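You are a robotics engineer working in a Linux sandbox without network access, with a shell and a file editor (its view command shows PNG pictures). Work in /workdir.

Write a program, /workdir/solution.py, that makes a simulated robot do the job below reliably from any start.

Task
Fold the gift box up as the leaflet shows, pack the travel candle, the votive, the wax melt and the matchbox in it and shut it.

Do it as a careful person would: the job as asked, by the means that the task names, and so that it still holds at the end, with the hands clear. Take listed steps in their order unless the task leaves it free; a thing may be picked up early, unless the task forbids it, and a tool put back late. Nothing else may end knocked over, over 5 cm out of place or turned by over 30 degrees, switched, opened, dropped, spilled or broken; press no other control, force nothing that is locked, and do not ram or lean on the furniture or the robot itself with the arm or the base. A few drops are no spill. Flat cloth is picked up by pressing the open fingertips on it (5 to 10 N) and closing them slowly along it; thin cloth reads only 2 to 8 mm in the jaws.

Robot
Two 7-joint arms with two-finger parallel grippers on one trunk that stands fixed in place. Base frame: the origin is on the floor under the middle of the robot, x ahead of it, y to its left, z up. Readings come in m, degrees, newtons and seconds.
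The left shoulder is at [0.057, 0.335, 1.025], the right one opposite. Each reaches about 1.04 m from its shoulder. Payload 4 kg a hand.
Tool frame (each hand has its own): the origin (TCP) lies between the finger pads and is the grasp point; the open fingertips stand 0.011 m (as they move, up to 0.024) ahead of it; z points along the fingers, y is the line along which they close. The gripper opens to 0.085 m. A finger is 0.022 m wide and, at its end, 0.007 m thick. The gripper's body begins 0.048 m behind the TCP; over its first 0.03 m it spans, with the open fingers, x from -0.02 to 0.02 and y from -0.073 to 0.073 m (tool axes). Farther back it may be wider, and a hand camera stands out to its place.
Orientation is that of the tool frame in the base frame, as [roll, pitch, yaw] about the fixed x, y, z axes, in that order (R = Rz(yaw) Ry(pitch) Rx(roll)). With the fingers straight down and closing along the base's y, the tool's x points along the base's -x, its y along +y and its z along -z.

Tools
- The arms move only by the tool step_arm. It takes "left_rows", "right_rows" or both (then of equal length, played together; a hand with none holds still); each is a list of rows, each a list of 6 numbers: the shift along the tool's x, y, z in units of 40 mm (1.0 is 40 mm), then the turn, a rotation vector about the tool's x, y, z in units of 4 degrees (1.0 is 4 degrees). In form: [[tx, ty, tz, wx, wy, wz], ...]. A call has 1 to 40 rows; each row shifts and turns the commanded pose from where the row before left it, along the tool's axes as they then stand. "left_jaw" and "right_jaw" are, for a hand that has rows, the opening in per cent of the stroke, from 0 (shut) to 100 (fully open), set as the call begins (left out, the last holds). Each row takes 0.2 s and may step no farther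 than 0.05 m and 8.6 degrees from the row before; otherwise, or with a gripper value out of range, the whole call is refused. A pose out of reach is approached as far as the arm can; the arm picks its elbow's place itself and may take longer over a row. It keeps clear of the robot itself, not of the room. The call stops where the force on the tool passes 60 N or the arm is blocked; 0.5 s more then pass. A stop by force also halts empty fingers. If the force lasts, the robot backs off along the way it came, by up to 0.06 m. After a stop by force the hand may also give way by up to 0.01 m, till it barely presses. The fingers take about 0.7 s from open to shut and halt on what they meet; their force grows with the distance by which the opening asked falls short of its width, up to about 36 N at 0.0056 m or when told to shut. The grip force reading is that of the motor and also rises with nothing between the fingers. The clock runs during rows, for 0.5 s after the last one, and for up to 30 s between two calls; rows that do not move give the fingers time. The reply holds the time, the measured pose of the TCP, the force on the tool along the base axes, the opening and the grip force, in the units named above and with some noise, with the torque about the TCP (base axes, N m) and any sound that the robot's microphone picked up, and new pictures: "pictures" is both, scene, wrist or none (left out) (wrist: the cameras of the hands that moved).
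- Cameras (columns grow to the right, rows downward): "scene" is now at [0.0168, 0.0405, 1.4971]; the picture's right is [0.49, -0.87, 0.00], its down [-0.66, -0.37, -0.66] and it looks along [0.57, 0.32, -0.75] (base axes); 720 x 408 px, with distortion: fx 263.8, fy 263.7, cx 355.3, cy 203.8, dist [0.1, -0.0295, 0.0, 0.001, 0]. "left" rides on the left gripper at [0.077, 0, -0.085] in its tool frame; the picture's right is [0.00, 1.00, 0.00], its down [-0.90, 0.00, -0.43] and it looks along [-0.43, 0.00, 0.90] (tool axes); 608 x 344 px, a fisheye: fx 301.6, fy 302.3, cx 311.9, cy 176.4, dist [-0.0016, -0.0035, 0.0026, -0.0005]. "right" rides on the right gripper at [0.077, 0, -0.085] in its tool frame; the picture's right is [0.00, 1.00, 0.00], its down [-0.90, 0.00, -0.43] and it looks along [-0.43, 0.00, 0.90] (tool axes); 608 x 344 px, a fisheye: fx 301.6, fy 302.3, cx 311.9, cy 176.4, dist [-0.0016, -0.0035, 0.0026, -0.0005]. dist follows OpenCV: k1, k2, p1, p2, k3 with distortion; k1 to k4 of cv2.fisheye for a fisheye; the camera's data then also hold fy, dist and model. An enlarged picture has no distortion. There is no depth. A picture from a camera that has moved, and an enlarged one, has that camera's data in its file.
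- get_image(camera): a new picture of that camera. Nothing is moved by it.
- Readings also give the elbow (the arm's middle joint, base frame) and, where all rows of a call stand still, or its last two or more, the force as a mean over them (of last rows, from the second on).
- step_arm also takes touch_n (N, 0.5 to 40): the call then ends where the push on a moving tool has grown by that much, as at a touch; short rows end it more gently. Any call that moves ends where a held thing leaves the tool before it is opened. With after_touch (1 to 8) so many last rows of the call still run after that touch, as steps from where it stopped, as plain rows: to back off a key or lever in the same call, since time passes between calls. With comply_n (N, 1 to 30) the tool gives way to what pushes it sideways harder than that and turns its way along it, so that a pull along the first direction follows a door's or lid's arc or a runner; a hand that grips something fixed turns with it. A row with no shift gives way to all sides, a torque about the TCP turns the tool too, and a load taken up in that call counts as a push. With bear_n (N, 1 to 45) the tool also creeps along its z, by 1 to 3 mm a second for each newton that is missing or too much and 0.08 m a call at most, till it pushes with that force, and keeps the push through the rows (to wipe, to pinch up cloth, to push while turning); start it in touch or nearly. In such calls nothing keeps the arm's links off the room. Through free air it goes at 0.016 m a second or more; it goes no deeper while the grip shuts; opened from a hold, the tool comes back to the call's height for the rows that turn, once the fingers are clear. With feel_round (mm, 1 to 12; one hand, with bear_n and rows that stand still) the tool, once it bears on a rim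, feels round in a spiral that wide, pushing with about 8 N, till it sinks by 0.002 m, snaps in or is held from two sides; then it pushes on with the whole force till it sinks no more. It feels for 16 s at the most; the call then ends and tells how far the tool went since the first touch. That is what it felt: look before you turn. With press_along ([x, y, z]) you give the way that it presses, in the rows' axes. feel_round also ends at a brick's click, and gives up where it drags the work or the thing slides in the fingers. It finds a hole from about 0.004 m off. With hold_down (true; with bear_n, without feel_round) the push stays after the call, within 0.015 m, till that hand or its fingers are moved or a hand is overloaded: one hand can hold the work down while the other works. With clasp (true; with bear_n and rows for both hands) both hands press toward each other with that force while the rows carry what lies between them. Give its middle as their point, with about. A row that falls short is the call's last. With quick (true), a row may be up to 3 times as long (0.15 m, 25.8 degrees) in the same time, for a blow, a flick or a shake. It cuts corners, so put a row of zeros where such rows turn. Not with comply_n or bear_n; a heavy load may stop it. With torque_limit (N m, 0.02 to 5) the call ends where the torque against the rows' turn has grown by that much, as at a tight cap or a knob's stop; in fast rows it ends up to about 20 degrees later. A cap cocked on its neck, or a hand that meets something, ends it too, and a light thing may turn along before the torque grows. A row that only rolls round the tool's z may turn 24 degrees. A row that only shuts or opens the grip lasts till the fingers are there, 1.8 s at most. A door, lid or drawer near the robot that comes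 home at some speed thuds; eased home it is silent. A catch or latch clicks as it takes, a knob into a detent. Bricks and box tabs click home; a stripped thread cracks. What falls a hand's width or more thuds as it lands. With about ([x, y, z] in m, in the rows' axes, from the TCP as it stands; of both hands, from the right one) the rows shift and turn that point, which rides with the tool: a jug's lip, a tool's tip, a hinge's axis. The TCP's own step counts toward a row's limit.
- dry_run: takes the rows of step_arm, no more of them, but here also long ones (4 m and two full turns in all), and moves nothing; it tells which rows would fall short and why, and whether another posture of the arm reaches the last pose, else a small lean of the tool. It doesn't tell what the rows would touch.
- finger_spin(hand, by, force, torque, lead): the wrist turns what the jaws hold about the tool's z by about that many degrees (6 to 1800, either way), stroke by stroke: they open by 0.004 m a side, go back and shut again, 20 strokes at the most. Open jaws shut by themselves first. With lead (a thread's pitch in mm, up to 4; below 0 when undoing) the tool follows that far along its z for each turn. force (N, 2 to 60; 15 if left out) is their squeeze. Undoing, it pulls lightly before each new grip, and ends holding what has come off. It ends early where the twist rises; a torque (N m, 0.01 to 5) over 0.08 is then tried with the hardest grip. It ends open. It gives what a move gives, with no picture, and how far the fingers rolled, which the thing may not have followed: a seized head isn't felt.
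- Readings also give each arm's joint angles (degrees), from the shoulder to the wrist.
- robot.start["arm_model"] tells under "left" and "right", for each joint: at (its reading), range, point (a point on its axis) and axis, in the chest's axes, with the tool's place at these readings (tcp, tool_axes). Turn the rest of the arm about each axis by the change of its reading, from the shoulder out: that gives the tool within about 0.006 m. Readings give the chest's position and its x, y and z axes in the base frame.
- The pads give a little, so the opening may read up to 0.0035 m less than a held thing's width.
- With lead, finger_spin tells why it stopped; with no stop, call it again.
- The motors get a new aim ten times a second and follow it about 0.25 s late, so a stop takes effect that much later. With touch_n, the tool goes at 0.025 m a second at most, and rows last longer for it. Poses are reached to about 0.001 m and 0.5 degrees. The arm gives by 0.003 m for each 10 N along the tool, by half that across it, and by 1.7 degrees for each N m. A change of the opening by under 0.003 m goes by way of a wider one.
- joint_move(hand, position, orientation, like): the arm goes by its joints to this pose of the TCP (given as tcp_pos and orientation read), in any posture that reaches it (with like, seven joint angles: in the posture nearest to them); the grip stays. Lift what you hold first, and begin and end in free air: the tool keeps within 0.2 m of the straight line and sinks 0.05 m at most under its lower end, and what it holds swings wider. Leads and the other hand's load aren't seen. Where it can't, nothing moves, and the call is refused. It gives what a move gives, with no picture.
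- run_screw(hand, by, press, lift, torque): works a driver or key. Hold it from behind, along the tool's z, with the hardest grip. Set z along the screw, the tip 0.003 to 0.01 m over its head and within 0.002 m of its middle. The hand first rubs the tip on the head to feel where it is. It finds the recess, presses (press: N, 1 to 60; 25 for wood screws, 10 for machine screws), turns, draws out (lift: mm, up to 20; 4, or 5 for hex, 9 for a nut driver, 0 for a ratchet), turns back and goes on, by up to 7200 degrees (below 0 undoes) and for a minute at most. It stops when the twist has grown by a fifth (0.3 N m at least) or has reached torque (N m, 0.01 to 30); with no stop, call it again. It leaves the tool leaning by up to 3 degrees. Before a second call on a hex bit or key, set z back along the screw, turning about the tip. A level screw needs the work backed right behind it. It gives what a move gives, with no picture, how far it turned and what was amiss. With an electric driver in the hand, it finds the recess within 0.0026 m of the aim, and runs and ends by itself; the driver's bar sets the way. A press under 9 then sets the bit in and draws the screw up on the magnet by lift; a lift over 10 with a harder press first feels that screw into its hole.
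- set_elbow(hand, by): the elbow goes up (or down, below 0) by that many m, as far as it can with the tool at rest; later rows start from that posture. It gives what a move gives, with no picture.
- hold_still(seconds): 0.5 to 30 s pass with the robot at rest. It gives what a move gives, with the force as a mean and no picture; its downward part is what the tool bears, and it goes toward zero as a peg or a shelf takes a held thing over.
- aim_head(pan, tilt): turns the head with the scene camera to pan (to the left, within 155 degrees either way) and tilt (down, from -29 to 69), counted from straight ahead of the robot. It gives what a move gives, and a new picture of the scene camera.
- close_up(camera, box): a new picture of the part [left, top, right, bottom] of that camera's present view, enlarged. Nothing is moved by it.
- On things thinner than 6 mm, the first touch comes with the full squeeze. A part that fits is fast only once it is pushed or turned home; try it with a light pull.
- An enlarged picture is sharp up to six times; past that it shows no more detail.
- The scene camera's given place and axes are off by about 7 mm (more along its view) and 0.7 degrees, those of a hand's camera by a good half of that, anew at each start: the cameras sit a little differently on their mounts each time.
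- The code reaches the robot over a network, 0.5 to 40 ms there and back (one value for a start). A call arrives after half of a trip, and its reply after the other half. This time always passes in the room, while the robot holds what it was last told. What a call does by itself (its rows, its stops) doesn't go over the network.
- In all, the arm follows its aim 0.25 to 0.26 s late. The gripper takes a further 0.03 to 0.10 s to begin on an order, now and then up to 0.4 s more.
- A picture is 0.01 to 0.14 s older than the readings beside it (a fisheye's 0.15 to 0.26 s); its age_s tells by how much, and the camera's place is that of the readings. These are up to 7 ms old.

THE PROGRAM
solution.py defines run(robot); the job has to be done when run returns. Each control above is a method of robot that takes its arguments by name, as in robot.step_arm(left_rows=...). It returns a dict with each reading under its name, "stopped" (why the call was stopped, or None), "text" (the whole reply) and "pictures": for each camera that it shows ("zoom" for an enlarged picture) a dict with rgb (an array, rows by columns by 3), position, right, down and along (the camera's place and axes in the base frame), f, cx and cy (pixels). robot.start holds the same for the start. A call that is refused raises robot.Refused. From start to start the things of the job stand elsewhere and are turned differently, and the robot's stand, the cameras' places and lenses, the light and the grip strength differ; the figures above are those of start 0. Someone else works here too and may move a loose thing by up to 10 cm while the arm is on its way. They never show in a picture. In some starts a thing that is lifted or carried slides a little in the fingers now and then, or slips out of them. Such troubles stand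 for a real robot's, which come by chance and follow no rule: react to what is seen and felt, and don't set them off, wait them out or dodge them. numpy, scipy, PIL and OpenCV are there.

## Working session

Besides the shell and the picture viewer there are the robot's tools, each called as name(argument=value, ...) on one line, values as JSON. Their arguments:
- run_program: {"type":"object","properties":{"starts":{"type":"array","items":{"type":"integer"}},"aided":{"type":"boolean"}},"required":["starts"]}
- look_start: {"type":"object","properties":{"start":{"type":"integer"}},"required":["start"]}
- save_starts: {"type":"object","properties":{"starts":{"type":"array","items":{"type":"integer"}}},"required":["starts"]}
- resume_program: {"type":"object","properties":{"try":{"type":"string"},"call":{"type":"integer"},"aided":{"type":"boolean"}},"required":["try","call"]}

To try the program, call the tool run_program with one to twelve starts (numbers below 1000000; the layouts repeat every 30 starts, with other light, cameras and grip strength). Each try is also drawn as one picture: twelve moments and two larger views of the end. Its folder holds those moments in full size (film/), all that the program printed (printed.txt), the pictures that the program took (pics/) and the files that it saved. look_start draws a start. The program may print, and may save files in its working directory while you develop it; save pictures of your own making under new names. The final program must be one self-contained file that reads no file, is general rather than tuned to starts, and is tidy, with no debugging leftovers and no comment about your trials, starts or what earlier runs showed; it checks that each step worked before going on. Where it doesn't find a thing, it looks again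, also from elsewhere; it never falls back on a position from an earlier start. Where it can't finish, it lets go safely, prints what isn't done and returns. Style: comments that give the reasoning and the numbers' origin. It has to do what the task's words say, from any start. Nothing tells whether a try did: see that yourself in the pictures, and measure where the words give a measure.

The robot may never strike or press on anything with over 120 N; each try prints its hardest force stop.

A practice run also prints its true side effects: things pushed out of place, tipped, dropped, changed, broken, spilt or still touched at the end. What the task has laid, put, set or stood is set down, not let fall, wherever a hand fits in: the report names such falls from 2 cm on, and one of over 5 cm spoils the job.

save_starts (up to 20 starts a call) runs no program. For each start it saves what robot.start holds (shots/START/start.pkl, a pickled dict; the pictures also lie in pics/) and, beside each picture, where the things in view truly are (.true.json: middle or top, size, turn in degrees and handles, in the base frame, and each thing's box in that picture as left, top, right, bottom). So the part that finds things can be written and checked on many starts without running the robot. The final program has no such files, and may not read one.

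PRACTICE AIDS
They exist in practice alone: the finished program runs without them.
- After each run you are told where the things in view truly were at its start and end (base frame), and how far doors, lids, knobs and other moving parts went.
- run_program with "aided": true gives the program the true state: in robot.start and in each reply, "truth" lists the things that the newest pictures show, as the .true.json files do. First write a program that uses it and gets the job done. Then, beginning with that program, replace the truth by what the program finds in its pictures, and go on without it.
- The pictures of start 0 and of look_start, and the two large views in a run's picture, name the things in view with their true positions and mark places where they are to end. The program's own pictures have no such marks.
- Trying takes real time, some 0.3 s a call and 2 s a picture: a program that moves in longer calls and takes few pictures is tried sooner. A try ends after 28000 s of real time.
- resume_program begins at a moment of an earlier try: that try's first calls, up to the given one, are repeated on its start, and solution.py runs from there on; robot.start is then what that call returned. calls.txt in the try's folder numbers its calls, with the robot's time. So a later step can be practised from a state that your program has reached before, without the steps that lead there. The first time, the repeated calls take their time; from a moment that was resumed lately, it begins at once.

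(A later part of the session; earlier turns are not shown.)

run_program(starts=[60,61,62,66], aided=true)

```text
start 60: the program ran to its end; ended at 590 s after 323 calls; force stops 0; side effects: none; picture: runs/055_start60/film.png
truly, at the start (base frame, m): gift box middle [0.604, 0.075, 0.741], turned -58.0 degrees; travel candle middle [0.481, 0.241, 0.753], turned 29.0 degrees; gift box inside top [0.606, 0.075, 0.743], turned -58.0 degrees; votive middle [0.729, -0.093, 0.754], turned 173.0 degrees; wax melt middle [0.65, 0.29, 0.749], turned 33.0 degrees; matchbox middle [0.821, 0.021, 0.748], turned 115.0 degrees; gift box right front ear middle [0.582, -0.044, 0.741], turned to 0.0 degrees (shut 90.0, open 0.0); gift box inner wall middle [0.5, 0.009, 0.741], turned to 0.0 degrees (shut 90.0, open 0.0); gift box wall top middle [0.517, 0.02, 0.741], turned to 0.0 degrees (shut 90.0, open 0.0); gift box front wall middle [0.535, 0.031, 0.741], turned to -0.0 degrees (shut 90.0, open 0.0); gift box left back ear middle [0.626, 0.193, 0.741], turned to 0.0 degrees (shut 90.0, open 0.0); gift box right side middle [0.651, -0.001, 0.741], turned to 0.0 degrees (shut 90.0, open 0.0); gift box left side middle [0.557, 0.15, 0.741], turned to 0.0 degrees (shut 90.0, open 0.0); leaflet middle [0.802, 0.427, 0.873], turned -47.0 degrees; gift box left lid wing middle [0.698, 0.227, 0.741], turned to 0.0 degrees (shut 90.0, open 0.0); gift box left front ear middle [0.488, 0.106, 0.741], turned to 0.0 degrees (shut 90.0, open 0.0)
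truly, at the end (base frame, m): gift box middle [0.512, 0.255, 0.742], turned -147.0 degrees; travel candle middle [0.71, 0.213, 0.753], turned 30.0 degrees; gift box inside top [0.513, 0.254, 0.743], turned -147.0 degrees; votive middle [0.729, -0.093, 0.754], turned 173.0 degrees; wax melt middle [0.65, 0.29, 0.749], turned 33.0 degrees; matchbox middle [0.821, 0.021, 0.748], turned 115.0 degrees; gift box inner wall middle [0.474, 0.314, 0.786], turned to 33.9 degrees (shut 90.0, open 0.0); gift box right front ear middle [0.436, 0.278, 0.761], turned to 92.8 degrees (shut 90.0, open 0.0); gift box wall top middle [0.466, 0.327, 0.772], turned to 57.0 degrees (shut 90.0, open 0.0); gift box left front ear middle [0.523, 0.334, 0.761], turned to 91.3 degrees (shut 90.0, open 0.0); gift box right side middle [0.45, 0.216, 0.759], turned to 84.4 degrees (shut 90.0, open 0.0); gift box front wall middle [0.472, 0.319, 0.755], turned to 51.4 degrees (shut 90.0, open 0.0); gift box left side middle [0.574, 0.294, 0.759], turned to 85.1 degrees (shut 90.0, open 0.0); gift box right back ear middle [0.5, 0.176, 0.761], turned to 90.6 degrees (shut 90.0, open 0.0); gift box left back ear middle [0.589, 0.233, 0.76], turned to 93.2 degrees (shut 90.0, open 0.0); gift box back wall middle [0.556, 0.186, 0.742], turned to 0.0 degrees (shut 90.0, open 0.0)
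truly, parts that move: gift box right front ear turns from 90 (shut) to 0 (open) degrees: 0 at the start, -78.9 to 172 on the way, 92.8 at the end; gift box inner wall turns from 90 (shut) to 0 (open) degrees: 0 at the start, 0 to 60.3 on the way, 33.9 at the end; gift box wall top turns from 90 (shut) to 0 (open) degrees: 0 at the start, 0 to 98.4 on the way, 57 at the end; gift box front wall turns from 90 (shut) to 0 (open) degrees: -0 at the start, -0 to 91.2 on the way, 51.4 at the end; gift box left back ear turns from 90 (shut) to 0 (open) degrees: 0 at the start, -78.9 to 172 on the way, 93.2 at the end; gift box right side turns from 90 (shut) to 0 (open) degrees: 0 at the start, 0 to 161.4 on the way, 84.4 at the end; gift box left side turns from 90 (shut) to 0 (open) degrees: 0 at the start, 0 to 161.7 on the way, 85.1 at the end; gift box left lid wing turns from 90 (shut) to 0 (open) degrees: 0 at the start, 0 to 0 on the way, 0 at the end

start 61: the program ran to its end; ended at 700 s after 390 calls; force stops 0; side effects: none; picture: runs/055_start61/film.png
truly, at the start (base frame, m): gift box middle [0.456, -0.012, 0.741], turned -96.0 degrees; travel candle middle [0.413, 0.299, 0.753], turned 32.0 degrees; gift box inside top [0.457, -0.013, 0.743], turned -96.0 degrees; votive middle [0.376, -0.165, 0.754], turned -50.0 degrees; wax melt middle [0.503, 0.171, 0.749], turned 31.0 degrees; matchbox middle [0.425, -0.25, 0.748], turned -29.0 degrees; gift box right back ear middle [0.526, -0.11, 0.741], turned to 0.0 degrees (shut 90.0, open 0.0); gift box left side middle [0.466, 0.076, 0.741], turned to 0.0 degrees (shut 90.0, open 0.0); gift box right side middle [0.446, -0.101, 0.741], turned to 0.0 degrees (shut 90.0, open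 0.0); gift box left front ear middle [0.384, 0.085, 0.741], turned to 0.0 degrees (shut 90.0, open 0.0); gift box left back ear middle [0.546, 0.067, 0.741], turned to 0.0 degrees (shut 90.0, open 0.0); gift box right lid wing middle [0.606, -0.109, 0.741], turned to 0.0 degrees (shut 90.0, open 0.0); heart note shelf middle [0.528, -0.393, 0.748], turned 0.0 degrees; gift box right front ear middle [0.364, -0.091, 0.741], turned to 0.0 degrees (shut 90.0, open 0.0); gift box back wall middle [0.537, -0.021, 0.741], turned to -0.0 degrees (shut 90.0, open 0.0); gift box left lid wing middle [0.624, 0.049, 0.741], turned to 0.0 degrees (shut 90.0, open 0.0)
truly, at the end (base frame, m): gift box middle [0.502, -0.107, 0.742], turned -19.0 degrees; travel candle middle [0.413, 0.299, 0.753], turned 32.0 degrees; gift box inside top [0.503, -0.106, 0.743], turned -19.0 degrees; votive middle [0.562, -0.238, 0.754], turned -50.0 degrees; wax melt middle [0.383, 0.198, 0.749], turned 31.0 degrees; matchbox middle [0.409, -0.28, 0.748], turned -28.0 degrees; gift box inner wall middle [0.478, -0.179, 0.784], turned to 38.5 degrees (shut 90.0, open 0.0); gift box left front ear middle [0.434, -0.148, 0.76], turned to 91.2 degrees (shut 90.0, open 0.0); gift box wall top middle [0.474, -0.192, 0.769], turned to 55.3 degrees (shut 90.0, open 0.0); gift box right front ear middle [0.532, -0.181, 0.76], turned to 91.3 degrees (shut 90.0, open 0.0); gift box left side middle [0.433, -0.084, 0.759], turned to 85.8 degrees (shut 90.0, open 0.0); gift box front wall middle [0.478, -0.18, 0.754], turned to 43.6 degrees (shut 90.0, open 0.0); gift box right side middle [0.571, -0.13, 0.759], turned to 86.3 degrees (shut 90.0, open 0.0); gift box left back ear middle [0.472, -0.033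, 0.76], turned to 90.3 degrees (shut 90.0, open 0.0); gift box right back ear middle [0.571, -0.067, 0.76], turned to 90.1 degrees (shut 90.0, open 0.0); gift box back wall middle [0.528, -0.03, 0.742], turned to -0.0 degrees (shut 90.0, open 0.0)
truly, parts that move: gift box right back ear turns from 90 (shut) to 0 (open) degrees: 0 at the start, -78.9 to 172 on the way, 90.1 at the end; gift box left side turns from 90 (shut) to 0 (open) degrees: 0 at the start, 0 to 161.8 on the way, 85.8 at the end; gift box right side turns from 90 (shut) to 0 (open) degrees: 0 at the start, 0 to 161.9 on the way, 86.3 at the end; gift box left front ear turns from 90 (shut) to 0 (open) degrees: 0 at the start, -78.8 to 172 on the way, 91.2 at the end; gift box left back ear turns from 90 (shut) to 0 (open) degrees: 0 at the start, -78.9 to 172 on the way, 90.3 at the end; gift box right lid wing turns from 90 (shut) to 0 (open) degrees: 0 at the start, 0 to 0 on the way, 0 at the end; gift box right front ear turns from 90 (shut) to 0 (open) degrees: 0 at the start, -78.9 to 172 on the way, 91.3 at the end; gift box back wall turns from 90 (shut) to 0 (open) degrees: -0 at the start, -0.2 to 0.4 on the way, -0 at the end

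start 62: the program ran to its end; ended at 595 s after 371 calls; force stops 0; side effects: none; picture: runs/055_start62/film.png
truly, at the start (base frame, m): gift box middle [0.598, -0.002, 0.741], turned -43.0 degrees; travel candle middle [0.401, 0.251, 0.753], turned -48.0 degrees; gift box inside top [0.599, -0.001, 0.743], turned -43.0 degrees; votive middle [0.68, -0.153, 0.754], turned -150.0 degrees; wax melt middle [0.523, 0.163, 0.749], turned 76.0 degrees; matchbox middle [0.749, -0.27, 0.748], turned -72.0 degrees; gift box inner wall middle [0.514, -0.092, 0.741], turned to 0.0 degrees (shut 90.0, open 0.0); gift box wall top middle [0.528, -0.077, 0.741], turned to 0.0 degrees (shut 90.0, open 0.0); gift box right front ear middle [0.607, -0.123, 0.741], turned to 0.0 degrees (shut 90.0, open 0.0); gift box front wall middle [0.542, -0.062, 0.741], turned to -0.0 degrees (shut 90.0, open 0.0); gift box left front ear middle [0.477, -0.001, 0.741], turned to 0.0 degrees (shut 90.0, open 0.0); gift box right side middle [0.663, -0.063, 0.741], turned to 0.0 degrees (shut 90.0, open 0.0); gift box left back ear middle [0.589, 0.117, 0.741], turned to 0.0 degrees (shut 90.0, open 0.0); gift box left side middle [0.533, 0.059, 0.741], turned to 0.0 degrees (shut 90.0, open 0.0); gift box left lid wing middle [0.65, 0.169, 0.741], turned to 0.0 degrees (shut 90.0, open 0.0); gift box back wall middle [0.654, 0.057, 0.741], turned to -0.0 degrees (shut 90.0, open 0.0)
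truly, at the end (base frame, m): gift box middle [0.522, 0.209, 0.742], turned -162.0 degrees; travel candle middle [0.501, 0.394, 0.753], turned -45.0 degrees; gift box inside top [0.523, 0.207, 0.743], turned -162.0 degrees; votive middle [0.617, -0.223, 0.754], turned -150.0 degrees; wax melt middle [0.651, 0.274, 0.749], turned 75.0 degrees; matchbox middle [0.749, -0.27, 0.748], turned -72.0 degrees; gift box inner wall middle [0.501, 0.275, 0.785], turned to 41.9 degrees (shut 90.0, open 0.0); gift box right front ear middle [0.454, 0.25, 0.761], turned to 90.5 degrees (shut 90.0, open 0.0); gift box wall top middle [0.496, 0.29, 0.772], turned to 52.7 degrees (shut 90.0, open 0.0); gift box left front ear middle [0.553, 0.282, 0.761], turned to 90.3 degrees (shut 90.0, open 0.0); gift box right side middle [0.453, 0.186, 0.759], turned to 84.0 degrees (shut 90.0, open 0.0); gift box front wall middle [0.499, 0.28, 0.755], turned to 51.3 degrees (shut 90.0, open 0.0); gift box left side middle [0.592, 0.231, 0.759], turned to 85.0 degrees (shut 90.0, open 0.0); gift box right back ear middle [0.49, 0.135, 0.761], turned to 92.0 degrees (shut 90.0, open 0.0); gift box left back ear middle [0.591, 0.168, 0.76], turned to 90.5 degrees (shut 90.0, open 0.0); gift box back wall middle [0.547, 0.131, 0.742], turned to 0.0 degrees (shut 90.0, open 0.0)
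truly, parts that move: gift box inner wall turns from 90 (shut) to 0 (open) degrees: 0 at the start, 0 to 74.7 on the way, 41.9 at the end; gift box wall top turns from 90 (shut) to 0 (open) degrees: 0 at the start, 0 to 95.6 on the way, 52.7 at the end; gift box right front ear turns from 90 (shut) to 0 (open) degrees: 0 at the start, -78.9 to 172 on the way, 90.5 at the end; gift box front wall turns from 90 (shut) to 0 (open) degrees: -0 at the start, -0.2 to 91.1 on the way, 51.3 at the end; gift box left front ear turns from 90 (shut) to 0 (open) degrees: 0 at the start, -78.9 to 172.1 on the way, 90.3 at the end; gift box right side turns from 90 (shut) to 0 (open) degrees: 0 at the start, 0 to 161.3 on the way, 84 at the end; gift box left back ear turns from 90 (shut) to 0 (open) degrees: 0 at the start, -78.9 to 172.1 on the way, 90.5 at the end; gift box left side turns from 90 (shut) to 0 (open) degrees: 0 at the start, 0 to 161.6 on the way, 85 at the end

start 66: the program ran to its end; ended at 581 s after 425 calls; force stops 0; side effects: none; picture: runs/055_start66/film.png
truly, at the start (base frame, m): gift box middle [0.545, 0.231, 0.741], turned 154.0 degrees; travel candle middle [0.359, 0.25, 0.753], turned 127.0 degrees; gift box inside top [0.544, 0.229, 0.743], turned 154.0 degrees; votive middle [0.624, -0.061, 0.754], turned -67.0 degrees; wax melt middle [0.39, 0.173, 0.749], turned 44.0 degrees; matchbox middle [0.815, -0.077, 0.748], turned -156.0 degrees; gift box right front ear middle [0.502, 0.343, 0.741], turned to 0.0 degrees (shut 90.0, open 0.0); gift box wall top middle [0.591, 0.323, 0.741], turned to 0.0 degrees (shut 90.0, open 0.0); gift box inner wall middle [0.6, 0.341, 0.741], turned to 0.0 degrees (shut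 90.0, open 0.0); gift box front wall middle [0.581, 0.304, 0.741], turned to -0.0 degrees (shut 90.0, open 0.0); gift box right side middle [0.465, 0.27, 0.741], turned to 0.0 degrees (shut 90.0, open 0.0); gift box right back ear middle [0.43, 0.197, 0.741], turned to 0.0 degrees (shut 90.0, open 0.0); gift box left front ear middle [0.661, 0.265, 0.741], turned to 0.0 degrees (shut 90.0, open 0.0); gift box back wall middle [0.509, 0.157, 0.741], turned to -0.0 degrees (shut 90.0, open 0.0); gift box left side middle [0.625, 0.191, 0.741], turned to 0.0 degrees (shut 90.0, open 0.0); leaflet middle [0.816, 0.386, 0.873], turned -50.0 degrees
truly, at the end (base frame, m): gift box middle [0.572, 0.153, 0.741], turned -165.0 degrees; travel candle middle [0.359, 0.25, 0.753], turned 127.0 degrees; gift box inside top [0.572, 0.151, 0.743], turned -165.0 degrees; votive middle [0.711, -0.1, 0.754], turned -66.0 degrees; wax melt middle [0.415, 0.347, 0.749], turned 44.0 degrees; matchbox middle [0.815, -0.077, 0.748], turned -156.0 degrees; gift box lid flap middle [0.61, 0.013, 0.865], turned to -1.2 degrees (shut 90.0, open 0.0); gift box wall top middle [0.555, 0.212, 0.777], turned to 89.0 degrees (shut 90.0, open 0.0); gift box lid middle [0.603, 0.038, 0.797], turned to 69.5 degrees (shut 90.0, open 0.0); gift box inner wall middle [0.556, 0.208, 0.759], turned to 89.9 degrees (shut 90.0, open 0.0); gift box front wall middle [0.555, 0.215, 0.759], turned to 89.1 degrees (shut 90.0, open 0.0); gift box left front ear middle [0.604, 0.225, 0.759], turned to 89.4 degrees (shut 90.0, open 0.0); gift box left lid wing middle [0.68, 0.058, 0.799], turned to 0.0 degrees (shut 90.0, open 0.0); gift box right lid wing middle [0.526, 0.016, 0.799], turned to 0.1 degrees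 (shut 90.0, open 0.0); gift box left side middle [0.641, 0.172, 0.759], turned to 88.7 degrees (shut 90.0, open 0.0); gift box right side middle [0.502, 0.134, 0.759], turned to 88.7 degrees (shut 90.0, open 0.0)
truly, parts that move: gift box right front ear turns from 90 (shut) to 0 (open) degrees: 0 at the start, -78.9 to 172 on the way, 89.4 at the end; gift box wall top turns from 90 (shut) to 0 (open) degrees: 0 at the start, 0 to 91.4 on the way, 89 at the end; gift box inner wall turns from 90 (shut) to 0 (open) degrees: 0 at the start, 0 to 115.4 on the way, 89.9 at the end; gift box front wall turns from 90 (shut) to 0 (open) degrees: -0 at the start, -0 to 92.7 on the way, 89.1 at the end; gift box right side turns from 90 (shut) to 0 (open) degrees: 0 at the start, 0 to 161.3 on the way, 88.7 at the end; gift box right back ear turns from 90 (shut) to 0 (open) degrees: 0 at the start, -78.9 to 172 on the way, 92.1 at the end; gift box left front ear turns from 90 (shut) to 0 (open) degrees: 0 at the start, -78.9 to 172 on the way, 89.4 at the end; gift box back wall turns from 90 (shut) to 0 (open) degrees: -0 at the start, -0.5 to 14.9 on the way, 4.6 at the end
```

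```bash
cd /workdir; for s in 60 61 62 66; do ./L $s 2 | grep -v " work:\| lift_edge:" | cut -c1-230; done
```

```text
/workdir/runs/055_start60
[32 73s] STEP 2 fold_next fold up the right side
[41 85s] hold 0.6s worker right cam 0.0 margin 16 holder [-23.2 21.8 7.2] [3.5 28.1 62.1] [-5.6 5.2 21.3]
[55 108s] look3 0.82 at [606 70 302] err [-1.1 1.2] 0.5 RS=83 RFE=-38 RBE=-34/-38
[55 108s] STEP 3 fold_next fold up the left side
[64 119s] hold 0.6s worker left cam 180.0 margin 16 holder [23.8 -19 7] [5.8 -27.7 -58.5] [-5 -6.2 20.6]
[78 141s] look3 0.93 at [610 74 300] err [-0.4 0.4] 0.5 LS=82 LFE=-38 LBE=-37 RS=83 RFE=-38 RBE=-35
[78 141s] STEP 4 fold_next turn in the right ears
[89 160s] hold 0.6s worker left cam -90 margin 16 holder [26.6 0.6 5.7] [9.7 -17.4 -60.6] [-4.9 -5.9 20.6]
[109 189s] look3 0.98 at [612 79 299] err [0.1 0.5] -0.5 LS=80/83 LFE=92 LBE=93 RS=84 RFE=-38 RBE=-36
[109 189s] STEP 5 fold_next turn in the right ears
[109 189s] stageplan 6.3s goal [500 175 739.9 210] [16, 13, 16, 16, 16, 16, 16, 16, 16]
[116 206s] pick travel candle left ([479.9, 242.4, 739.9], [0.1, -0.4], [0, 0, -150] 47.8
[121 215s] set_down travel candle [560 365 739.9] high 0.0
[125 222s] look2 0.91 at [612 79 299] err [0.2 0] -0.4 LS=79/83 LFE=92 LBE=93 RS=84 RFE=-37 RBE=-35
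[134 236s] look2 0.92 at [503 176 210] err [0.5 -1.3] 0.2 LS=84 LFE=92 LBE=92 RS=83 RFE=-36 RBE=-35/-38
[144 249s] hold 8.7s worker right cam -90 margin 16 holder [-22.9 3.2 6.8] [18.1 21.5 30.2] [-4.1 4.5 23.2]
[164 277s] look3 0.85 at [503 175 210] err [1.3 -0.6] 0.4 LS=85 LFE=93 LBE=92 RS=82 RFE=87/93 RBE=97/91
[164 277s] STEP 6 fold_next fold the front wall over and lock it
[176 300s] hold 0.8s worker left cam (-90, -180 margin 14 holder [8 32.3 5.2] [0 -28.1 -150] [-3.7 -6.3 20.2]
[204 358s] look3 0.61 at [507 186 207] err [0.5 1.5] 1.5 front=68/51 top=37/57 inner=70/34 LS=86 LFE=92/87 LBE=92 RS=72/84 RFE=87 RBE=97/91
[215 379s] hold 1.1s worker left cam (-90, -180 margin 16 holder [-5.6 28 7.4] [-1 -28.1 -92] [-4 -6.2 20.4]
[238 428s] look3 0.85 at [507 205 210] err [0.7 -1.2] -0.0 front=40/51 top=40/57 inner=71/34 LS=84 LFE=91 LBE=93 RS=78/84 RFE=87/92 RBE=97/91
[250 448s] hold 1.1s worker left cam (-90, -180 margin 14 holder [-4.8 27.1 7.4] [0.1 -28.3 -90.3] [-3.4 -5.8 19.5]
[263 487s] STOP stopped in row 3 (left hand: the held thing left the tool; the commanded pose is now the measured one
[273 498s] look3 0.89 at [516 231 211] err [-0.8 -0.5] 0.1 front=43/51 top=40/57 inner=68/34 LS=84 LFE=89 LBE=94 RS=82/84 RFE=87/91 RBE=97/91
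[284 515s] pick travel candle left ([618.8, 337.5, 739.9], [-1.8, -2.5], [3.9, -14.5, -75] 47.5
[290 532s] set_down travel candle [710 215 739.9] high 0.0
[299 545s] hold 1.9s worker left cam (90, 180 margin 9 holder [8.3 32.4 6.3] [0.4 -36.1 30.5] [-3.1 -6.5 19.2]
[321 587s] look3 0.93 at [512 254 213] err [-0 -0.7] 0.2 front=53 top=35/57 inner=66/34 LS=82/85 LFE=89 LBE=94 RS=86 RFE=87/93 RBE=97/91
[321 587s] FAILED Failed('the card did not stay folded' fold_next:1996 < run:2107
/workdir/runs/055_start61
[34 77s] STEP 2 fold_next fold up the right side
[41 91s] pick votive right ([377.8, -161.9, 739.5], [0.2, -4.1], [0, 15, -90] 40.0
[46 99s] set_down votive [365 -175 739.5] high 0.0
[56 112s] hold 1.6s worker right cam 0.0 margin 16 holder [-20.8 18 7.4] [20.2 19.3 24.1] [-3.5 7.4 23.1]
[70 133s] look3 0.94 at [454 -13 263] err [-0.2 1.7] -0.2 RS=86 RFE=-41 RBE=-32/-39
[70 133s] STEP 3 fold_next fold up the left side
[80 145s] hold 0.6s worker left cam 180.0 margin 16 holder [19.3 19.5 5.3] [22.4 -16.7 -96.7] [-2.3 -5.9 22.7]
[94 166s] look3 0.96 at [454 -11 263] err [1.7 1.1] -0.4 LS=86 LFE=-38 LBE=-36/-39 RS=84 RFE=-41 RBE=-35/-39
[94 166s] STEP 4 fold_next turn in the right ears
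[106 187s] hold 1.0s worker right cam -90 margin 5 holder [-22.9 -3.8 6.3] [2.3 20 83.7] [-4.8 6.5 22.7]
[126 215s] look3 0.94 at [455 -14 264] err [0.6 2.4] -0.5 LS=85 LFE=-37 LBE=-35/-39 RS=82 RFE=92 RBE=89
[126 215s] STEP 5 fold_next turn in the left ears
[137 235s] hold 0.8s worker left cam 90 margin 16 holder [21.4 1.2 7.6] [-3.2 -27.5 -96.8] [-4.4 -6.4 22.7]
[157 262s] look3 0.98 at [457 -10 264] err [1.5 1.1] 0.3 LS=83 LFE=96/91 LBE=85/91 RS=82 RFE=91 RBE=89
[157 262s] STEP 6 fold_next fold the front wall over and lock it
[157 262s] stageplan 2.5s goal [475 -50 739.5 345] [16, 16, 16, 16, 8, 16, 16, 16]
[164 276s] pick wax melt left ([500.1, 171.5, 739.5], [2.9, -0.5], [0, 0, -0] 46.4
[169 285s] set_down wax melt [380 200 739.5] high 0.0
[176 294s] pick votive right ([365.2, -173.2, 739.5], [0.8, -1.8], [7.5, -13 , -60] 40.0
[181 303s] set_down votive [560 -235 739.5] high 0.0
[184 309s] look2 1.00 at [456 -11 264] err [0.6 2.1] 0.1 LS=83 LFE=96/91 LBE=86/91 RS=84 RFE=91 RBE=89
[193 322s] look2 0.99 at [478 -47 345] err [1.8 0.6] -0.1 LS=83 LFE=95/91 LBE=86/91 RS=86 RFE=91 RBE=89
[200 333s] pick matchbox right ([426.1, -248.9, 739.5], [-1.1, -0.1], [0 , 0 , -29.1] 36.3
[205 341s] set_down matchbox [425 -250 739.5] high 0.0
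[215 353s] hold 7.2s worker right cam (-90, 0 margin 16 holder [-23 27.3 7.4] [11.5 25.5 75.8] [-3.8 7.3 22.4]
[241 412s] STOP stopped in row 3 (right hand: the held thing left the tool; the commanded pose is now the measured one
[245 413s] look3 0.96 at [484 -45 345] err [0.2 0.7] 0.2 front=58/51 top=39/55 inner=68/38 LS=80/86 LFE=95/88 LBE=87/90 RS=87 RFE=91/88 RBE=89
[252 423s] pick matchbox right ([426.3, -249.3, 739.5], [-0.3, 0.3], [0 , 0 , -29.7] 36.2
[257 431s] set_down matchbox [425 -250 739.5] high 0.0
[269 454s] hold 2.8s worker right cam (-90, 0 margin 16 holder [0.6 27 7.6] [2.1 28.2 75.7] [-4.9 7.1 22.4]
[283 494s] STOP stopped in row 3 (right hand: the held thing left the tool; the commanded pose is now the measured one
[293 504s] look3 0.93 at [492 -67 344] err [-0.5 -0.7] 0.7 front=51 top=38/55 inner=68/38 LS=82/86 LFE=95/91 LBE=88 RS=88 RFE=91 RBE=89
[300 514s] pick matchbox right ([427.3, -248.2, 739.5], [-2.3, -0.8], [0 , 0 , -29.7] 35.6
[305 522s] set_down matchbox [440 -265 739.5] high 0.0
[318 550s] hold 2.3s worker right cam (90, 0 margin 11 holder [-8.7 31.3 8] [-20.7 29.5 165.3] [-4.9 5.8 21.6]
[341 602s] look3 0.92 at [491 -92 343] err [-0.2 -0.1] 0.2 front=60/53 top=37/55 inner=68/38 LS=82/86 LFE=95/91 LBE=89 RS=86 RFE=91 RBE=89
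[348 617s] pick matchbox right ([440.1, -264.5, 739.5], [0.9, -0.5], [0 , 0 , 151.7] 35.9
[353 625s] set_down matchbox [410 -280 739.5] high 0.0
[364 648s] hold 1.7s worker right cam (90, 0 margin 9 holder [-9.9 29.3 6.5] [-8.4 35.4 163.7] [-3.9 6.5 21]
[378 688s] STOP stopped in row 6 (right hand: the held thing left the tool; the commanded pose is now the measured one
[388 696s] look3 0.91 at [502 -109 341] err [-0.8 2.1] -0.2 front=46 top=36/55 inner=68/38 LS=80/86 LFE=95/91 LBE=87/90 RS=88 RFE=91 RBE=89
[388 696s] FAILED Failed('the card did not stay folded' fold_next:1996 < run:2107
/workdir/runs/055_start62
[45 92s] STEP 2 fold_next fold up the right side
[54 104s] hold 0.6s worker right cam 0.0 margin 16 holder [-23.9 18.1 7.1] [-3.4 28 76.8] [-5.8 5.4 21.3]
[68 125s] look3 0.91 at [601 -6 316] err [-0.7 -0.2] -0.1 RS=82 RFE=-38 RBE=-37
[68 125s] STEP 3 fold_next fold up the left side
[77 139s] hold 1.2s worker left cam 0.0 margin 10 holder [27 -14.6 8.3] [-8.5 -35 -73.9] [-5.5 -5.5 20.7]
[91 160s] look3 0.78 at [607 -3 315] err [-0.9 -0.8] -0.2 LS=80/84 LFE=-27/-38 LBE=-25/-38 RS=82 RFE=-39 RBE=-36
[91 160s] STEP 4 fold_next turn in the right ears
[101 172s] hold 0.7s worker left cam -90 margin 1 holder [24.1 -3.3 5.9] [14.2 -14.1 -45.3] [-4.6 -6.5 21.5]
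[121 201s] look3 0.94 at [606 0 315] err [-0.1 -0.6] 0.2 LS=79/82 LFE=92 LBE=90 RS=84 RFE=-37 RBE=-36
[121 201s] STEP 5 fold_next turn in the right ears
[121 201s] stageplan 5.1s goal [500 150 739.7 195] [10, 16, 16, 16, 16, 16, 16, 16, 16]
[128 218s] pick travel candle left ([401.1, 252.4, 739.7], [0.9, -0.4], [10.6, 10.6, -135] 47.7
[133 226s] set_down travel candle [455 350 739.7] high 0.0
[140 236s] pick wax melt left ([524.6, 165.5, 739.7], [-1.6, -1.5], [0, 0, -135] 46.0
[145 245s] set_down wax melt [650 275 739.7] high 0.0
[148 251s] look2 0.89 at [606 1 315] err [0.2 -0.8] 0.0 LS=78/82 LFE=92 LBE=90 RS=84 RFE=-37 RBE=-35
[157 265s] look2 0.95 at [503 151 195] err [1 -1.4] -0.2 LS=84 LFE=92 LBE=90 RS=82 RFE=-36 RBE=-35/-37
[166 278s] hold 8.5s worker right cam -90 margin 9 holder [-21.1 5.3 6.5] [16.1 23.1 15.3] [-4.5 6.7 22.9]
[186 306s] look3 0.96 at [503 149 196] err [0.4 -0.3] -0.7 LS=84 LFE=93 LBE=90 RS=82 RFE=88/92 RBE=96/92
[186 306s] STEP 6 fold_next fold the front wall over and lock it
[193 316s] pick travel candle left ([455.5, 351.5, 739.7], [-0.5, 0.5], [0, 0, 15] 47.4
[198 324s] set_down travel candle [455 350 739.7] high 0.0
[209 337s] hold 1.0s worker left cam (-90, -180 margin 12 holder [10.9 35.3 3.8] [2.6 -27.9 15.7] [-3.8 -6.7 21]
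[237 386s] look3 0.59 at [503 150 198] err [-5.8 -3.4] -2.8 front=63/51 top=35/53 inner=68/42 LS=78/85 LFE=93/87 LBE=90 RS=83 RFE=89 RBE=96/92
[244 397s] pick travel candle left ([452.5, 350.9, 739.7], [0.5, 0.1], [0, 0, 15] 47.7
[249 405s] set_down travel candle [455 350 739.7] high 0.0
[260 419s] hold 1.1s worker left cam (-90, -180 margin 11 holder [9.2 31.8 3.8] [2.9 -27.9 15.4] [-3.4 -6.9 20.6]
[275 453s] STOP stopped in row 2 (left hand: the held thing left the tool; the commanded pose is now the measured one
[281 457s] look3 0.96 at [509 170 196] err [0.4 -0.1] -0.7 front=51 top=30/53 inner=66/42 LS=83 LFE=93 LBE=89 RS=86 RFE=89/92 RBE=97/92
[288 467s] pick travel candle left ([452.3, 352.2, 739.7], [-0.3, 0.8], [0, 0, 15] 47.7
[293 475s] set_down travel candle [485 380 739.7] high 0.0
[303 486s] hold 1.1s worker left cam (-90, -180 margin 16 holder [11.5 34 3.8] [2.9 -27.9 15.7] [-3.9 -6.5 20.6]
[315 515s] STOP stopped in row 3 (left hand: the held thing left the tool; the commanded pose is now the measured one
[325 525s] look3 0.89 at [521 188 198] err [0.3 -1] -0.6 front=52 top=30/53 inner=65/42 LS=83 LFE=93 LBE=89 RS=86 RFE=89/93 RBE=97/92
[332 534s] pick travel candle left ([483.8, 382 , 739.7], [-0.8, -0], [0, 0, 15] 47.6
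[337 542s] set_down travel candle [500 395 739.7] high 0.0
[348 553s] hold 1.4s worker left cam (-90, -180 margin 16 holder [8.1 29.6 5.4] [-6.3 -27.2 17.2] [-3.8 -6.3 19.5]
[369 592s] look3 0.95 at [523 208 198] err [0.4 -1.2] -0.2 front=52 top=29/53 inner=66/42 LS=82/85 LFE=93/90 LBE=89 RS=87/84 RFE=89 RBE=97/92
[369 592s] FAILED Failed('the card did not stay folded' fold_next:1996 < run:2107
/workdir/runs/055_start66
[44 88s] STEP 2 fold_next fold up the right side
[51 97s] pick wax melt left ([406.9, 348.9, 739.6], [2.1, -0.9], [14.5, -3.9, -15] 42.6
[56 105s] set_down wax melt [410 350 739.6] high 0.0
[64 115s] hold 0.9s worker left cam -180.0 margin 10 holder [-26.7 13.1 8.3] [2.4 -36 -56.3] [-3.6 -6.1 19.1]
[78 137s] look3 0.81 at [547 239 154] err [-1.2 2.7] -0.2 RS=82 RFE=-24/-37 RBE=-29/-37
[78 137s] STEP 3 fold_next fold up the left side
[89 157s] hold 0.9s worker left cam 180.0 margin 16 holder [20.3 15.5 7.5] [-27.2 -6.7 214.3] [-5.4 -5 19.2]
[103 180s] look3 0.87 at [552 243 154] err [-0.3 1.9] -0.4 LS=83 LFE=-27/-37 LBE=-34/-37 RS=80/83 RFE=-29/-37 RBE=-29/-37
[103 180s] STEP 4 fold_next turn in the right ears
[114 206s] hold 0.8s worker left cam 90 margin 6 holder [-24.2 -8.3 7.8] [14.9 -32.7 -25.5] [-2.7 -6.4 18.6]
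[134 236s] look3 0.96 at [551 250 155] err [-1 3] -0.6 LS=82 LFE=-34/-37 LBE=-34/-37 RS=82 RFE=90 RBE=92
[134 236s] STEP 5 fold_next turn in the left ears
[134 236s] stageplan 1.7s goal [550 150 739.6 195] [16, 16, 16, 16, 16, 16, 16, 16, 16]
[141 249s] pick votive right ([622 , -58.5, 739.6], [4 , 1.5], [0, 0, -30] 40.0
[146 257s] set_down votive [710 -100 739.6] high 0.0
[149 262s] look2 0.96 at [552 249 154] err [-0.2 2.7] -0.3 LS=83 LFE=-36 LBE=-34/-37 RS=81 RFE=90 RBE=92
[158 272s] look2 0.96 at [555 151 195] err [0.5 2.5] 0.1 LS=85 LFE=-37 LBE=-34/-37 RS=80 RFE=90 RBE=92
[169 289s] hold 4.3s worker left cam -90 margin 16 holder [22.9 1.5 7.3] [-27.7 2.4 195.2] [-6.5 -4.2 20.5]
[189 315s] look3 0.95 at [561 152 195] err [0.6 2.9] -0.3 LS=82 LFE=92 LBE=87 RS=78/82 RFE=90 RBE=92
[189 315s] STEP 6 fold_next fold the front wall over and lock it
[202 338s] hold 0.9s worker left cam (-90, -180 margin 16 holder [-7.6 24.3 7.1] [-7 -27.2 -135] [-4.7 -5.8 20]
[221 388s] heard: click, click
[229 394s] look3 0.88 at [567 152 196] err [-3.4 0.1] -0.7 front=88 top=87 inner=92 LS=83/89 LFE=89 LBE=87 RS=89 RFE=89 RBE=91
[229 394s] STEP 7 fold_next raise the back wall
[239 413s] hold 0.7s worker right cam 90 margin 16 holder [-11.6 -15.8 5.9] [16.3 11.7 16.1] [-5.8 4.7 23.3]
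[288 458s] look3 0.86 at [568 156 196] err [-1 4.2] -0.9 front=97/89 top=87 inner=92 back=1/10 lid=62 LS=84/89 LFE=89 LBE=87 RS=86 RFE=89 RBE=90
[296 465s] hold 0.7s worker right cam 90 margin 16 holder [-13.5 -18.1 5.8] [16 11.4 16.1] [-5 3.8 23.1]
[333 497s] look3 0.84 at [569 156 195] err [0.3 3.5] -0.2 front=97/89 top=87 inner=92 back=1/6 lid=66 LS=86/89 LFE=89 LBE=86/89 RS=85/89 RFE=89 RBE=90
[341 506s] hold 0.6s worker right cam 90 margin 16 holder [8.6 -18.7 6] [16.1 11.4 15.2] [-5.1 4.6 23]
[378 537s] look3 0.97 at [571 157 195] err [0.8 3.8] -0.3 front=95/89 top=87 inner=92 back=1/4 lid=68 LS=87 LFE=89 LBE=86/89 RS=84/89 RFE=89 RBE=88/92
[386 546s] hold 0.6s worker right cam 90 margin 16 holder [-14.4 -19.4 5.7] [16.2 12.1 16.3] [-5.7 4.7 23.1]
[423 577s] look3 0.84 at [571 157 195] err [-0.4 4.1] -0.2 front=96/89 top=88 inner=92 back=1/5 lid=68 LS=86/89 LFE=89 LBE=85/89 RS=83/89 RFE=89 RBE=87/92
[423 577s] FAILED Failed('the card did not stay folded' fold_next:1996 < run:2107
```

```bash
cd /workdir && grep -h " hold " runs/05[234]_start6[01]/log.txt | cut -c1-160 | head -24; ./L 66 7 | sed -n 2,24p | cut -c1-200; grep -A28 "STEP 6" runs/054_start61/log.txt | cut -c1-220
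```

```text
[153 289s]   hold 1.0s worker right cam (-90, 0) margin 16 holder [-22.1  31.7   3.5] [  0.4  27.8 179.4] [-3.   2.  21.5]
[207 359s]   hold 0.6s worker left cam 180 margin 14 holder [-20.2  -9.1   3.5] [  6.6 -18.7  29.3] [-2.5 -1.8 21.6]
[233 396s]   hold 0.7s worker left cam 0 margin 13 holder [-19.7 -10.    3.4] [  6.4 -19.   28.8] [-2.2 -2.2 21.4]
[253 418s]   hold 0.7s worker left cam 0 margin 13 holder [-21.1 -10.2   3.6] [  6.5 -18.8  29. ] [-2.5 -2.3 21.3]
[273 440s]   hold 0.7s worker left cam 0 margin 13 holder [  1.5 -10.    3.4] [  6.2 -18.9  28.1] [-2.7 -2.2 21.3]
[41 83s]   hold 0.5s worker right cam 0.0 margin 16 holder [-26.3  20.4   7.4] [ 3.8 27.4 92.1] [-3.1  1.8 21.3]
[64 115s]   hold 0.5s worker left cam 180.0 margin 16 holder [ 24.2 -18.2   6.7] [ -4.4 -27.7 -59. ] [-3.7 -2.2 20.2]
[88 155s]   hold 0.6s worker left cam -90 margin 16 holder [24.4  6.1  7.2] [  4.8 -27.7 -60.2] [-3.4 -2.6 20.6]
[143 245s]   hold 9.7s worker right cam -90 margin 16 holder [-23.    3.2   7. ] [17.8 21.3 30.1] [-2.7  0.9 22.4]
[172 281s]   hold 0.5s worker right cam -90 margin 16 holder [-22.3   2.4   7. ] [18.2 21.1 29.5] [-3.   0.7 22.8]
[200 320s]   hold 0.7s worker right cam -90 margin 16 holder [-22.7   4.    7.2] [18.5 21.  28.8] [-3.   1.  22.9]
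[221 342s]   hold 0.6s worker right cam -90 margin 16 holder [-22.4   4.    7.2] [18.1 20.8 28.9] [-2.6  1.1 22.7]
[44 90s]   hold 1.1s worker right cam 0.0 margin 16 holder [-20.5  15.9   7.4] [20.4 19.4 23.6] [-2.8  2.1 21.9]
[68 122s]   hold 0.5s worker left cam 180.0 margin 16 holder [20.5 19.4  6.7] [ 15.4 -23.4 -96.9] [-2.1 -1.7 22.4]
[104 179s]   hold 1.1s worker right cam -90 margin 1 holder [-24.   -2.7   7.7] [ 3.  27.8 83.8] [-2.3  1.7 23.3]
[135 224s]   hold 0.8s worker right cam 90 margin -1 holder [-21.4  -2.3   7.7] [ 3.3 27.7 82.7] [-2.2  2.2 22.9]
[158 254s]   hold 1.1s worker right cam -90 margin -0 holder [-23.   -2.4   7.8] [ 2.8 27.6 84.4] [-2.3  2.3 22.7]
[172 265s]   hold 0.8s worker right cam -90 margin -1 holder [-23.   -3.5   7.7] [ 2.8 28.  83.8] [-2.3  2.3 22.7]
[189 286s]   hold 0.6s worker left cam 90 margin 13 holder [21.2 -3.9  7.5] [  6.9 -27.2 -96. ] [-2.5 -1.8 22.7]
[218 323s]   hold 0.7s worker left cam 90 margin 13 holder [22.2 -4.5  7.5] [  6.6 -27.3 -96.3] [-2.4 -1.5 23. ]
[240 346s]   hold 0.8s worker left cam 90 margin 11 holder [22.3 -4.4  7.6] [  7.1 -27.  -95. ] [-1.6 -1.4 22.7]
[262 370s]   hold 0.6s worker left cam 90 margin 11 holder [22.4 -4.4  7.4] [  7.5 -27.3 -94.8] [-1.6 -2.  23. ]
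[41 84s]   hold 0.6s worker right cam 0.0 margin 16 holder [-23.   24.9   7.6] [-6.1 27.3 92.1] [-3.7  0.8 21.3]
[64 115s]   hold 0.6s worker left cam 180.0 margin 16 holder [ 23.2 -17.5   6.9] [ -4.6 -27.9 -59.4] [-3.3 -1.6 20.2]
[229 394s] STEP 7 fold_next raise the back wall
[239 413s] hold 0.7s worker right cam 90 margin 16 holder [-11.6 -15.8 5.9] [16.3 11.7 16.1] [-5.8 4.7 23.3]
[241 416s] lift_edge:1024 L[-11.7 -16.3 5.5]F[5 -7 30] R[-4.1 258.2 6.6]F[0 -0 -0] w0,0 base=0 back=0? lid=0 flap=0 LW=0? RW=0? LBE=89 RBE=92? box [0.2 0.5] -0.5
[243 417s] lift_edge:1025 L[-11.9 -16.1 5.5]F[5 -7 29] R[-2.4 258.8 -0.4]F[-0 1 2] w0,0 base=0 back=0? lid=0 flap=0 LW=0? RW=0? LBE=89 RBE=92? box [0.2 0.5] -0.5
[245 419s] lift_edge:1026 L[-12.2 -16.9 5.5]F[5 -7 29] R[-3.4 254.6 -0]F[-2 2 2] w0,0 base=0 back=0? lid=-0 flap=0 LW=0? RW=0? LBE=89 RBE=92? box [0.4 1.5] -0.5
[247 421s] lift_edge:1027 L[-12.2 -16.9 5.5]F[5 -7 29] R[-3.3 254.6 -0]F[-0 5 2] w0,0 base=0 back=0? lid=-0 flap=0 LW=0? RW=0? LBE=89 RBE=92? box [0.4 1.5] -0.5
[249 424s] lift_edge:1033 L[-12.3 -16.9 5.4]F[4 -7 28] R[-2.2 203.1 112.1]F[0 3 3] w0,0 base=0 back=4 lid=-0? flap=2 LW=0? RW=0? LBE=89 RBE=92? box [0.4 1.5] -0.5
[251 426s] work:1301 L[-11.5 -16.9 5.6]F[4 -7 29] R[-0.9 262.8 42.6]F[-0 -1 0] w0,0 base=0 back=0 lid=-0? flap=1 LW=0? RW=0? LBE=89 RBE=92? box [-0.5 1.8] -0.5
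[253 433s] work:1303 L[-11.8 -16.3 5.6]F[2 -6 28] R[-4.2 116 20.7]F[5 5 19] w0,0 base=0 back=-0 lid=76 flap=1? LW=0 RW=0 LBE=89? RBE=92? box [-0.5 1.8] -0.5
[255 435s] work:1304 L[-11.9 -16.3 5.6]F[3 -5 28] R[-3.9 122 19.7]F[4 5 18] w0,0 base=0 back=-0 lid=74 flap=1? LW=0 RW=0? LBE=89 RBE=92? box [-0.5 1.8] -0.5
[257 436s] work:1307 L[-11.9 -16.4 5.6]F[3 -5 28] R[-3 116.8 23.1]F[1 3 9] w0,0 base=0 back=-0 lid=76 flap=1? LW=0 RW=0 LBE=89? RBE=92? box [-0.5 1.8] -0.5
[259 438s] work:1307 L[-12 -16.2 5.4]F[4 -5 28] R[-2.4 115.1 25.6]F[1 7 1] w0,0 base=0 back=2 lid=77 flap=1? LW=0 RW=0 LBE=89? RBE=92? box [-0.5 1.8] -0.5
[261 439s] work:1307 L[-12 -16.1 5.4]F[4 -5 27] R[-1.6 104.3 31.6]F[0 3 -0] w0,0 base=0 back=12 lid=87 flap=1? LW=0? RW=0? LBE=89 RBE=92 box [-0.5 1.8] -0.5
[263 440s] work:1307 L[-12 -16.1 5.4]F[4 -6 28] R[-0.9 98.7 34.9]F[0 2 1] w0,0 base=0 back=15 lid=93 flap=1? LW=0? RW=0? LBE=89 RBE=92 box [-0.5 1.8] -0.5
[265 442s] work:1307 L[-12.1 -16.1 5.4]F[3 -6 28] R[-0.7 111.5 25.7]F[1 2 1] w0,0 base=0 back=4 lid=83 flap=1? LW=0 RW=0 LBE=89? RBE=92? box [-0.5 1.8] -0.5
[267 443s] work:1308 L[-12.2 -16 5.4]F[3 -5 28] R[2.6 133 7.5]F[1 0 -0] w0,0 base=0 back=4 lid=67 flap=1? LW=0? RW=0 LBE=89 RBE=92? box [-0.5 1.8] -0.5
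[269 444s] work:1311 L[-12.2 -16 5.4]F[3 -5 28] R[-1.4 120.6 6.2]F[0 -0 -1] w0,0 base=0 back=4 lid=71 flap=1? LW=0 RW=0? LBE=89 RBE=92? box [-0.5 1.8] -0.5
[271 446s] work:1311 L[-11.3 -16.2 5.4]F[3 -5 27] R[-0.7 104.9 6.8]F[2 8 2] w0,0 base=0 back=4 lid=114 flap=1? LW=0? RW=0? LBE=89 RBE=92 box [-1.5 2] -0.5
[273 447s] work:1311 L[-11.4 -16.2 5.4]F[3 -6 29] R[-1.4 101.1 12.4]F[1 9 1] w0,0 base=0 back=8 lid=116 flap=1? LW=0? RW=0? LBE=89 RBE=92 box [-1.5 2] -0.5
[275 448s] work:1311 L[-11.4 -16.2 5.4]F[4 -6 28] R[-1.6 97.8 17.6]F[0 11 2] w0,0 base=0 back=9 lid=115 flap=1? LW=0? RW=0? LBE=89 RBE=92 box [-1.5 2] -0.5
[277 449s] work:1311 L[-11.5 -16.4 5.4]F[3 -6 28] R[-2.1 95.5 20.3]F[1 13 1] w0,0 base=0 back=9 lid=115 flap=1? LW=0? RW=0? LBE=89 RBE=92 box [-1.5 2] -0.5
[279 450s] work:1311 L[-11.5 -16.3 5.4]F[3 -7 28] R[-2.9 94.4 22.5]F[0 18 3] w0,0 base=0 back=10 lid=115 flap=1? LW=0? RW=0? LBE=89 RBE=92 box [-1.8 1.1] -0.5
[281 452s] work:1312 L[-11.5 -16.5 5.4]F[3 -7 28] R[-2.8 93 24.2]F[0 13 2] w0,0 base=0 back=10 lid=115 flap=1? LW=0? RW=0? LBE=89 RBE=92 box [-1.8 1.1] -0.5
[156 256s] STEP 6 fold_next fold the front wall over and lock it
[156 256s]   stageplan 2.2s goal [475.   50.  739.5 195. ] [16, 7, 16, 16, 16, 16, 16]
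[163 269s]   pick wax melt left (array([500.2, 171.6, 739.5]), array([ 3.8, -1.6]), array([0., 0., 0.])) 46.4
[168 277s]   set_down wax melt [560.  230.  739.5] high 0.0
[171 283s]   look2 0.96 at [453. -11. 263.] err [1.2 2.1] 0.1 LS=76 LFE=97/93 LBE=88/93 RS=76 RFE=91 RBE=89
[180 295s]   look2 0.87 at [478.  49. 195.] err [-1.  1.] 0.2 LS=74/79 LFE=97/93 LBE=89/93 RS=80 RFE=91 RBE=89
[182 302s]     elbow left
[183 303s]     elbow right
[186 303s]   look3 preview 0.94 at [477.  49. 195.] err [-1.4  1.7] 0.2 LS=73/79 LFE=97/93 LBE=89/93 RS=83/78 RFE=91 RBE=89
[190 308s]   look1 1.00 at [477.  51. 195.] err [-1.2  3.3] 0.0 LS=73/79 LFE=97/93 LBE=89/93 RS=83/78 RFE=91 RBE=89
[190 308s]   hold 5.6s worker left cam (-90, -180) margin 16 holder [19.4 29.   7.7] [ 11.9 -25.6 -75.3] [-2.1 -2.3 22.1]
[192 310s] lift_edge:1021 L[   0.2 -158.8    4.4]F[-0.  0. -1.] R[20.5 25.7  7.2]F[ 1. -1. 27.] w0,0 base=0 front=0 top=-0 inner=-0 LS=79 RS=78 LFE=93 RFE=90 box [-1.2  3.3] 0.0
[194 311s] lift_edge:1022 L[   1.2 -159.1   -0.1]F[1. 0. 1.] R[20.5 25.7  7.2]F[-0.  0. 29.] w0,0 base=0 front=0 top=-0 inner=-0 LS=79 RS=78 LFE=93 RFE=90 box [-1.2  3.3] 0.0
[196 313s] lift_edge:1023 L[   1.  -153.8   -0.5]F[-1. -1.  2.] R[20.5 25.7  7.2]F[ 1.  0. 28.] w0,0 base=0 front=0 top=-0 inner=-0 LS=79 RS=78 LFE=93 RFE=90 box [-1.2  3.3] 0.0
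[198 315s] lift_edge:1024 L[   2.1 -150.2   -0.3]F[-1. -8.  4.] R[20.5 25.8  7.2]F[ 1.  0. 27.] w0,0 base=0 front=0 top=-0 inner=-0 LS=79 RS=78 LFE=93 RFE=90 box [-1.2  3.3] 0.0
[200 318s] lift_edge:1026 L[   1.4 -122.1   36.5]F[ 1. -6.  8.] R[20.3 26.6  7.1]F[ 1.  2. 28.] w0,0 base=0 front=-0 top=60 inner=17 LS=79 RS=78 LFE=93 RFE=90 box [-0.9  4.2] 0.0
[202 320s] work:1215 L[   0.7 -157.8    3.7]F[-1.  0.  1.] R[20.3 26.6  7.1]F[ 1.  2. 27.] w0,0 base=0 front=1 top=27 inner=4 LS=79 RS=78 LFE=93 RFE=90 box [-0.9  4.2] 0.0
[204 321s] work:1220 L[   0.7 -147.5    4. ]F[ 0. -1. -0.] R[20.3 26.5  7.1]F[ 1.  2. 28.] w0,0 base=0 front=1 top=27 inner=4 LS=79 RS=78 LFE=93 RFE=90 box [-0.9  4.2] 0.0
[206 322s] work:1220 L[   0.3 -140.6   14.8]F[-0. -2.  0.] R[20.3 26.5  7.1]F[ 1.  3. 29.] w0,0 base=0 front=2 top=34 inner=6 LS=79 RS=78 LFE=93 RFE=90 box [-0.9  4.2] 0.0
[208 323s] work:1220 L[   0.7 -130.    31. ]F[-1. -1. -1.] R[20.3 26.5  7.1]F[ 1.  1. 28.] w0,0 base=0 front=10 top=44 inner=8 LS=79 RS=78 LFE=93 RFE=90 box [-0.9  4.2] 0.0
[210 325s] work:1220 L[   1.1 -114.3   43.9]F[ 0. -2. -0.] R[20.3 26.5  7.1]F[ 0.  3. 28.] w0,0 base=0 front=21 top=52 inner=11 LS=79 RS=78 LFE=93 RFE=90 box [-0.9  4.2] 0.0
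[212 326s] work:1220 L[   1.  -102.7   51.1]F[ 2. -2.  1.] R[20.3 26.5  7.1]F[ 1.  2. 29.] w0,0 base=0 front=33 top=54 inner=11 LS=79 RS=78 LFE=93 RFE=90 box [-0.9  4.2] 0.0
[214 327s] work:1220 L[  0.7 -86.8  56.6]F[ 2. -3.  2.] R[20.2 26.5  7.1]F[ 2.  3. 28.] w0,0 base=0 front=50 top=55 inner=11 LS=79 RS=78 LFE=93 RFE=90 box [-0.9  4.2] 0.0
[216 328s] work:1220 L[  0.2 -72.1  58.3]F[-1. -2.  3.] R[20.2 26.5  7.1]F[ 1.  3. 28.] w0,0 base=0 front=65 top=53 inner=11 LS=79 RS=78 LFE=93 RFE=90 box [-0.9  4.2] 0.0
[218 329s] work:1220 L[  0.5 -59.2  54.4]F[-0. -2.  3.] R[20.2 26.5  7.1]F[ 1.  2. 27.] w0,0 base=0 front=76 top=58 inner=12 LS=79 RS=78 LFE=93 RFE=90 box [-0.9  4.2] 0.0
[220 330s] work:1220 L[  0.3 -52.6  49.5]F[ 0. -2.  4.] R[20.2 26.5  7.1]F[ 1.  1. 28.] w0,0 base=0 front=81 top=65 inner=12 LS=79 RS=78 LFE=93 RFE=90 box [-0.9  4.2] 0.0
[222 330s] work:1220 L[  0.6 -50.3  45.8]F[-0. -1.  8.] R[20.2 26.5  7.1]F[ 1.  2. 28.] w0,0 base=0 front=83 top=63 inner=21 LS=79 RS=78 LFE=93 RFE=92 box [-0.9  4.2] 0.0
[224 331s] work:1220 L[  0.4 -49.5  41.4]F[-0.  1.  7.] R[20.2 26.5  7.1]F[ 2.  3. 28.] w0,0 base=0 front=83 top=62 inner=34 LS=79 RS=78 LFE=93 RFE=91 box [-0.9  4.2] 0.0
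[226 334s] work:1221 L[-23.9 -48.9  40.7]F[4. 1. 7.] R[21.1 26.1  7.1]F[ 1.  2. 29.] w0,0 base=0 front=89 top=63 inner=28 LS=80 RS=80 LFE=103 RFE=100 box [-1.9  4.5] 0.0
```

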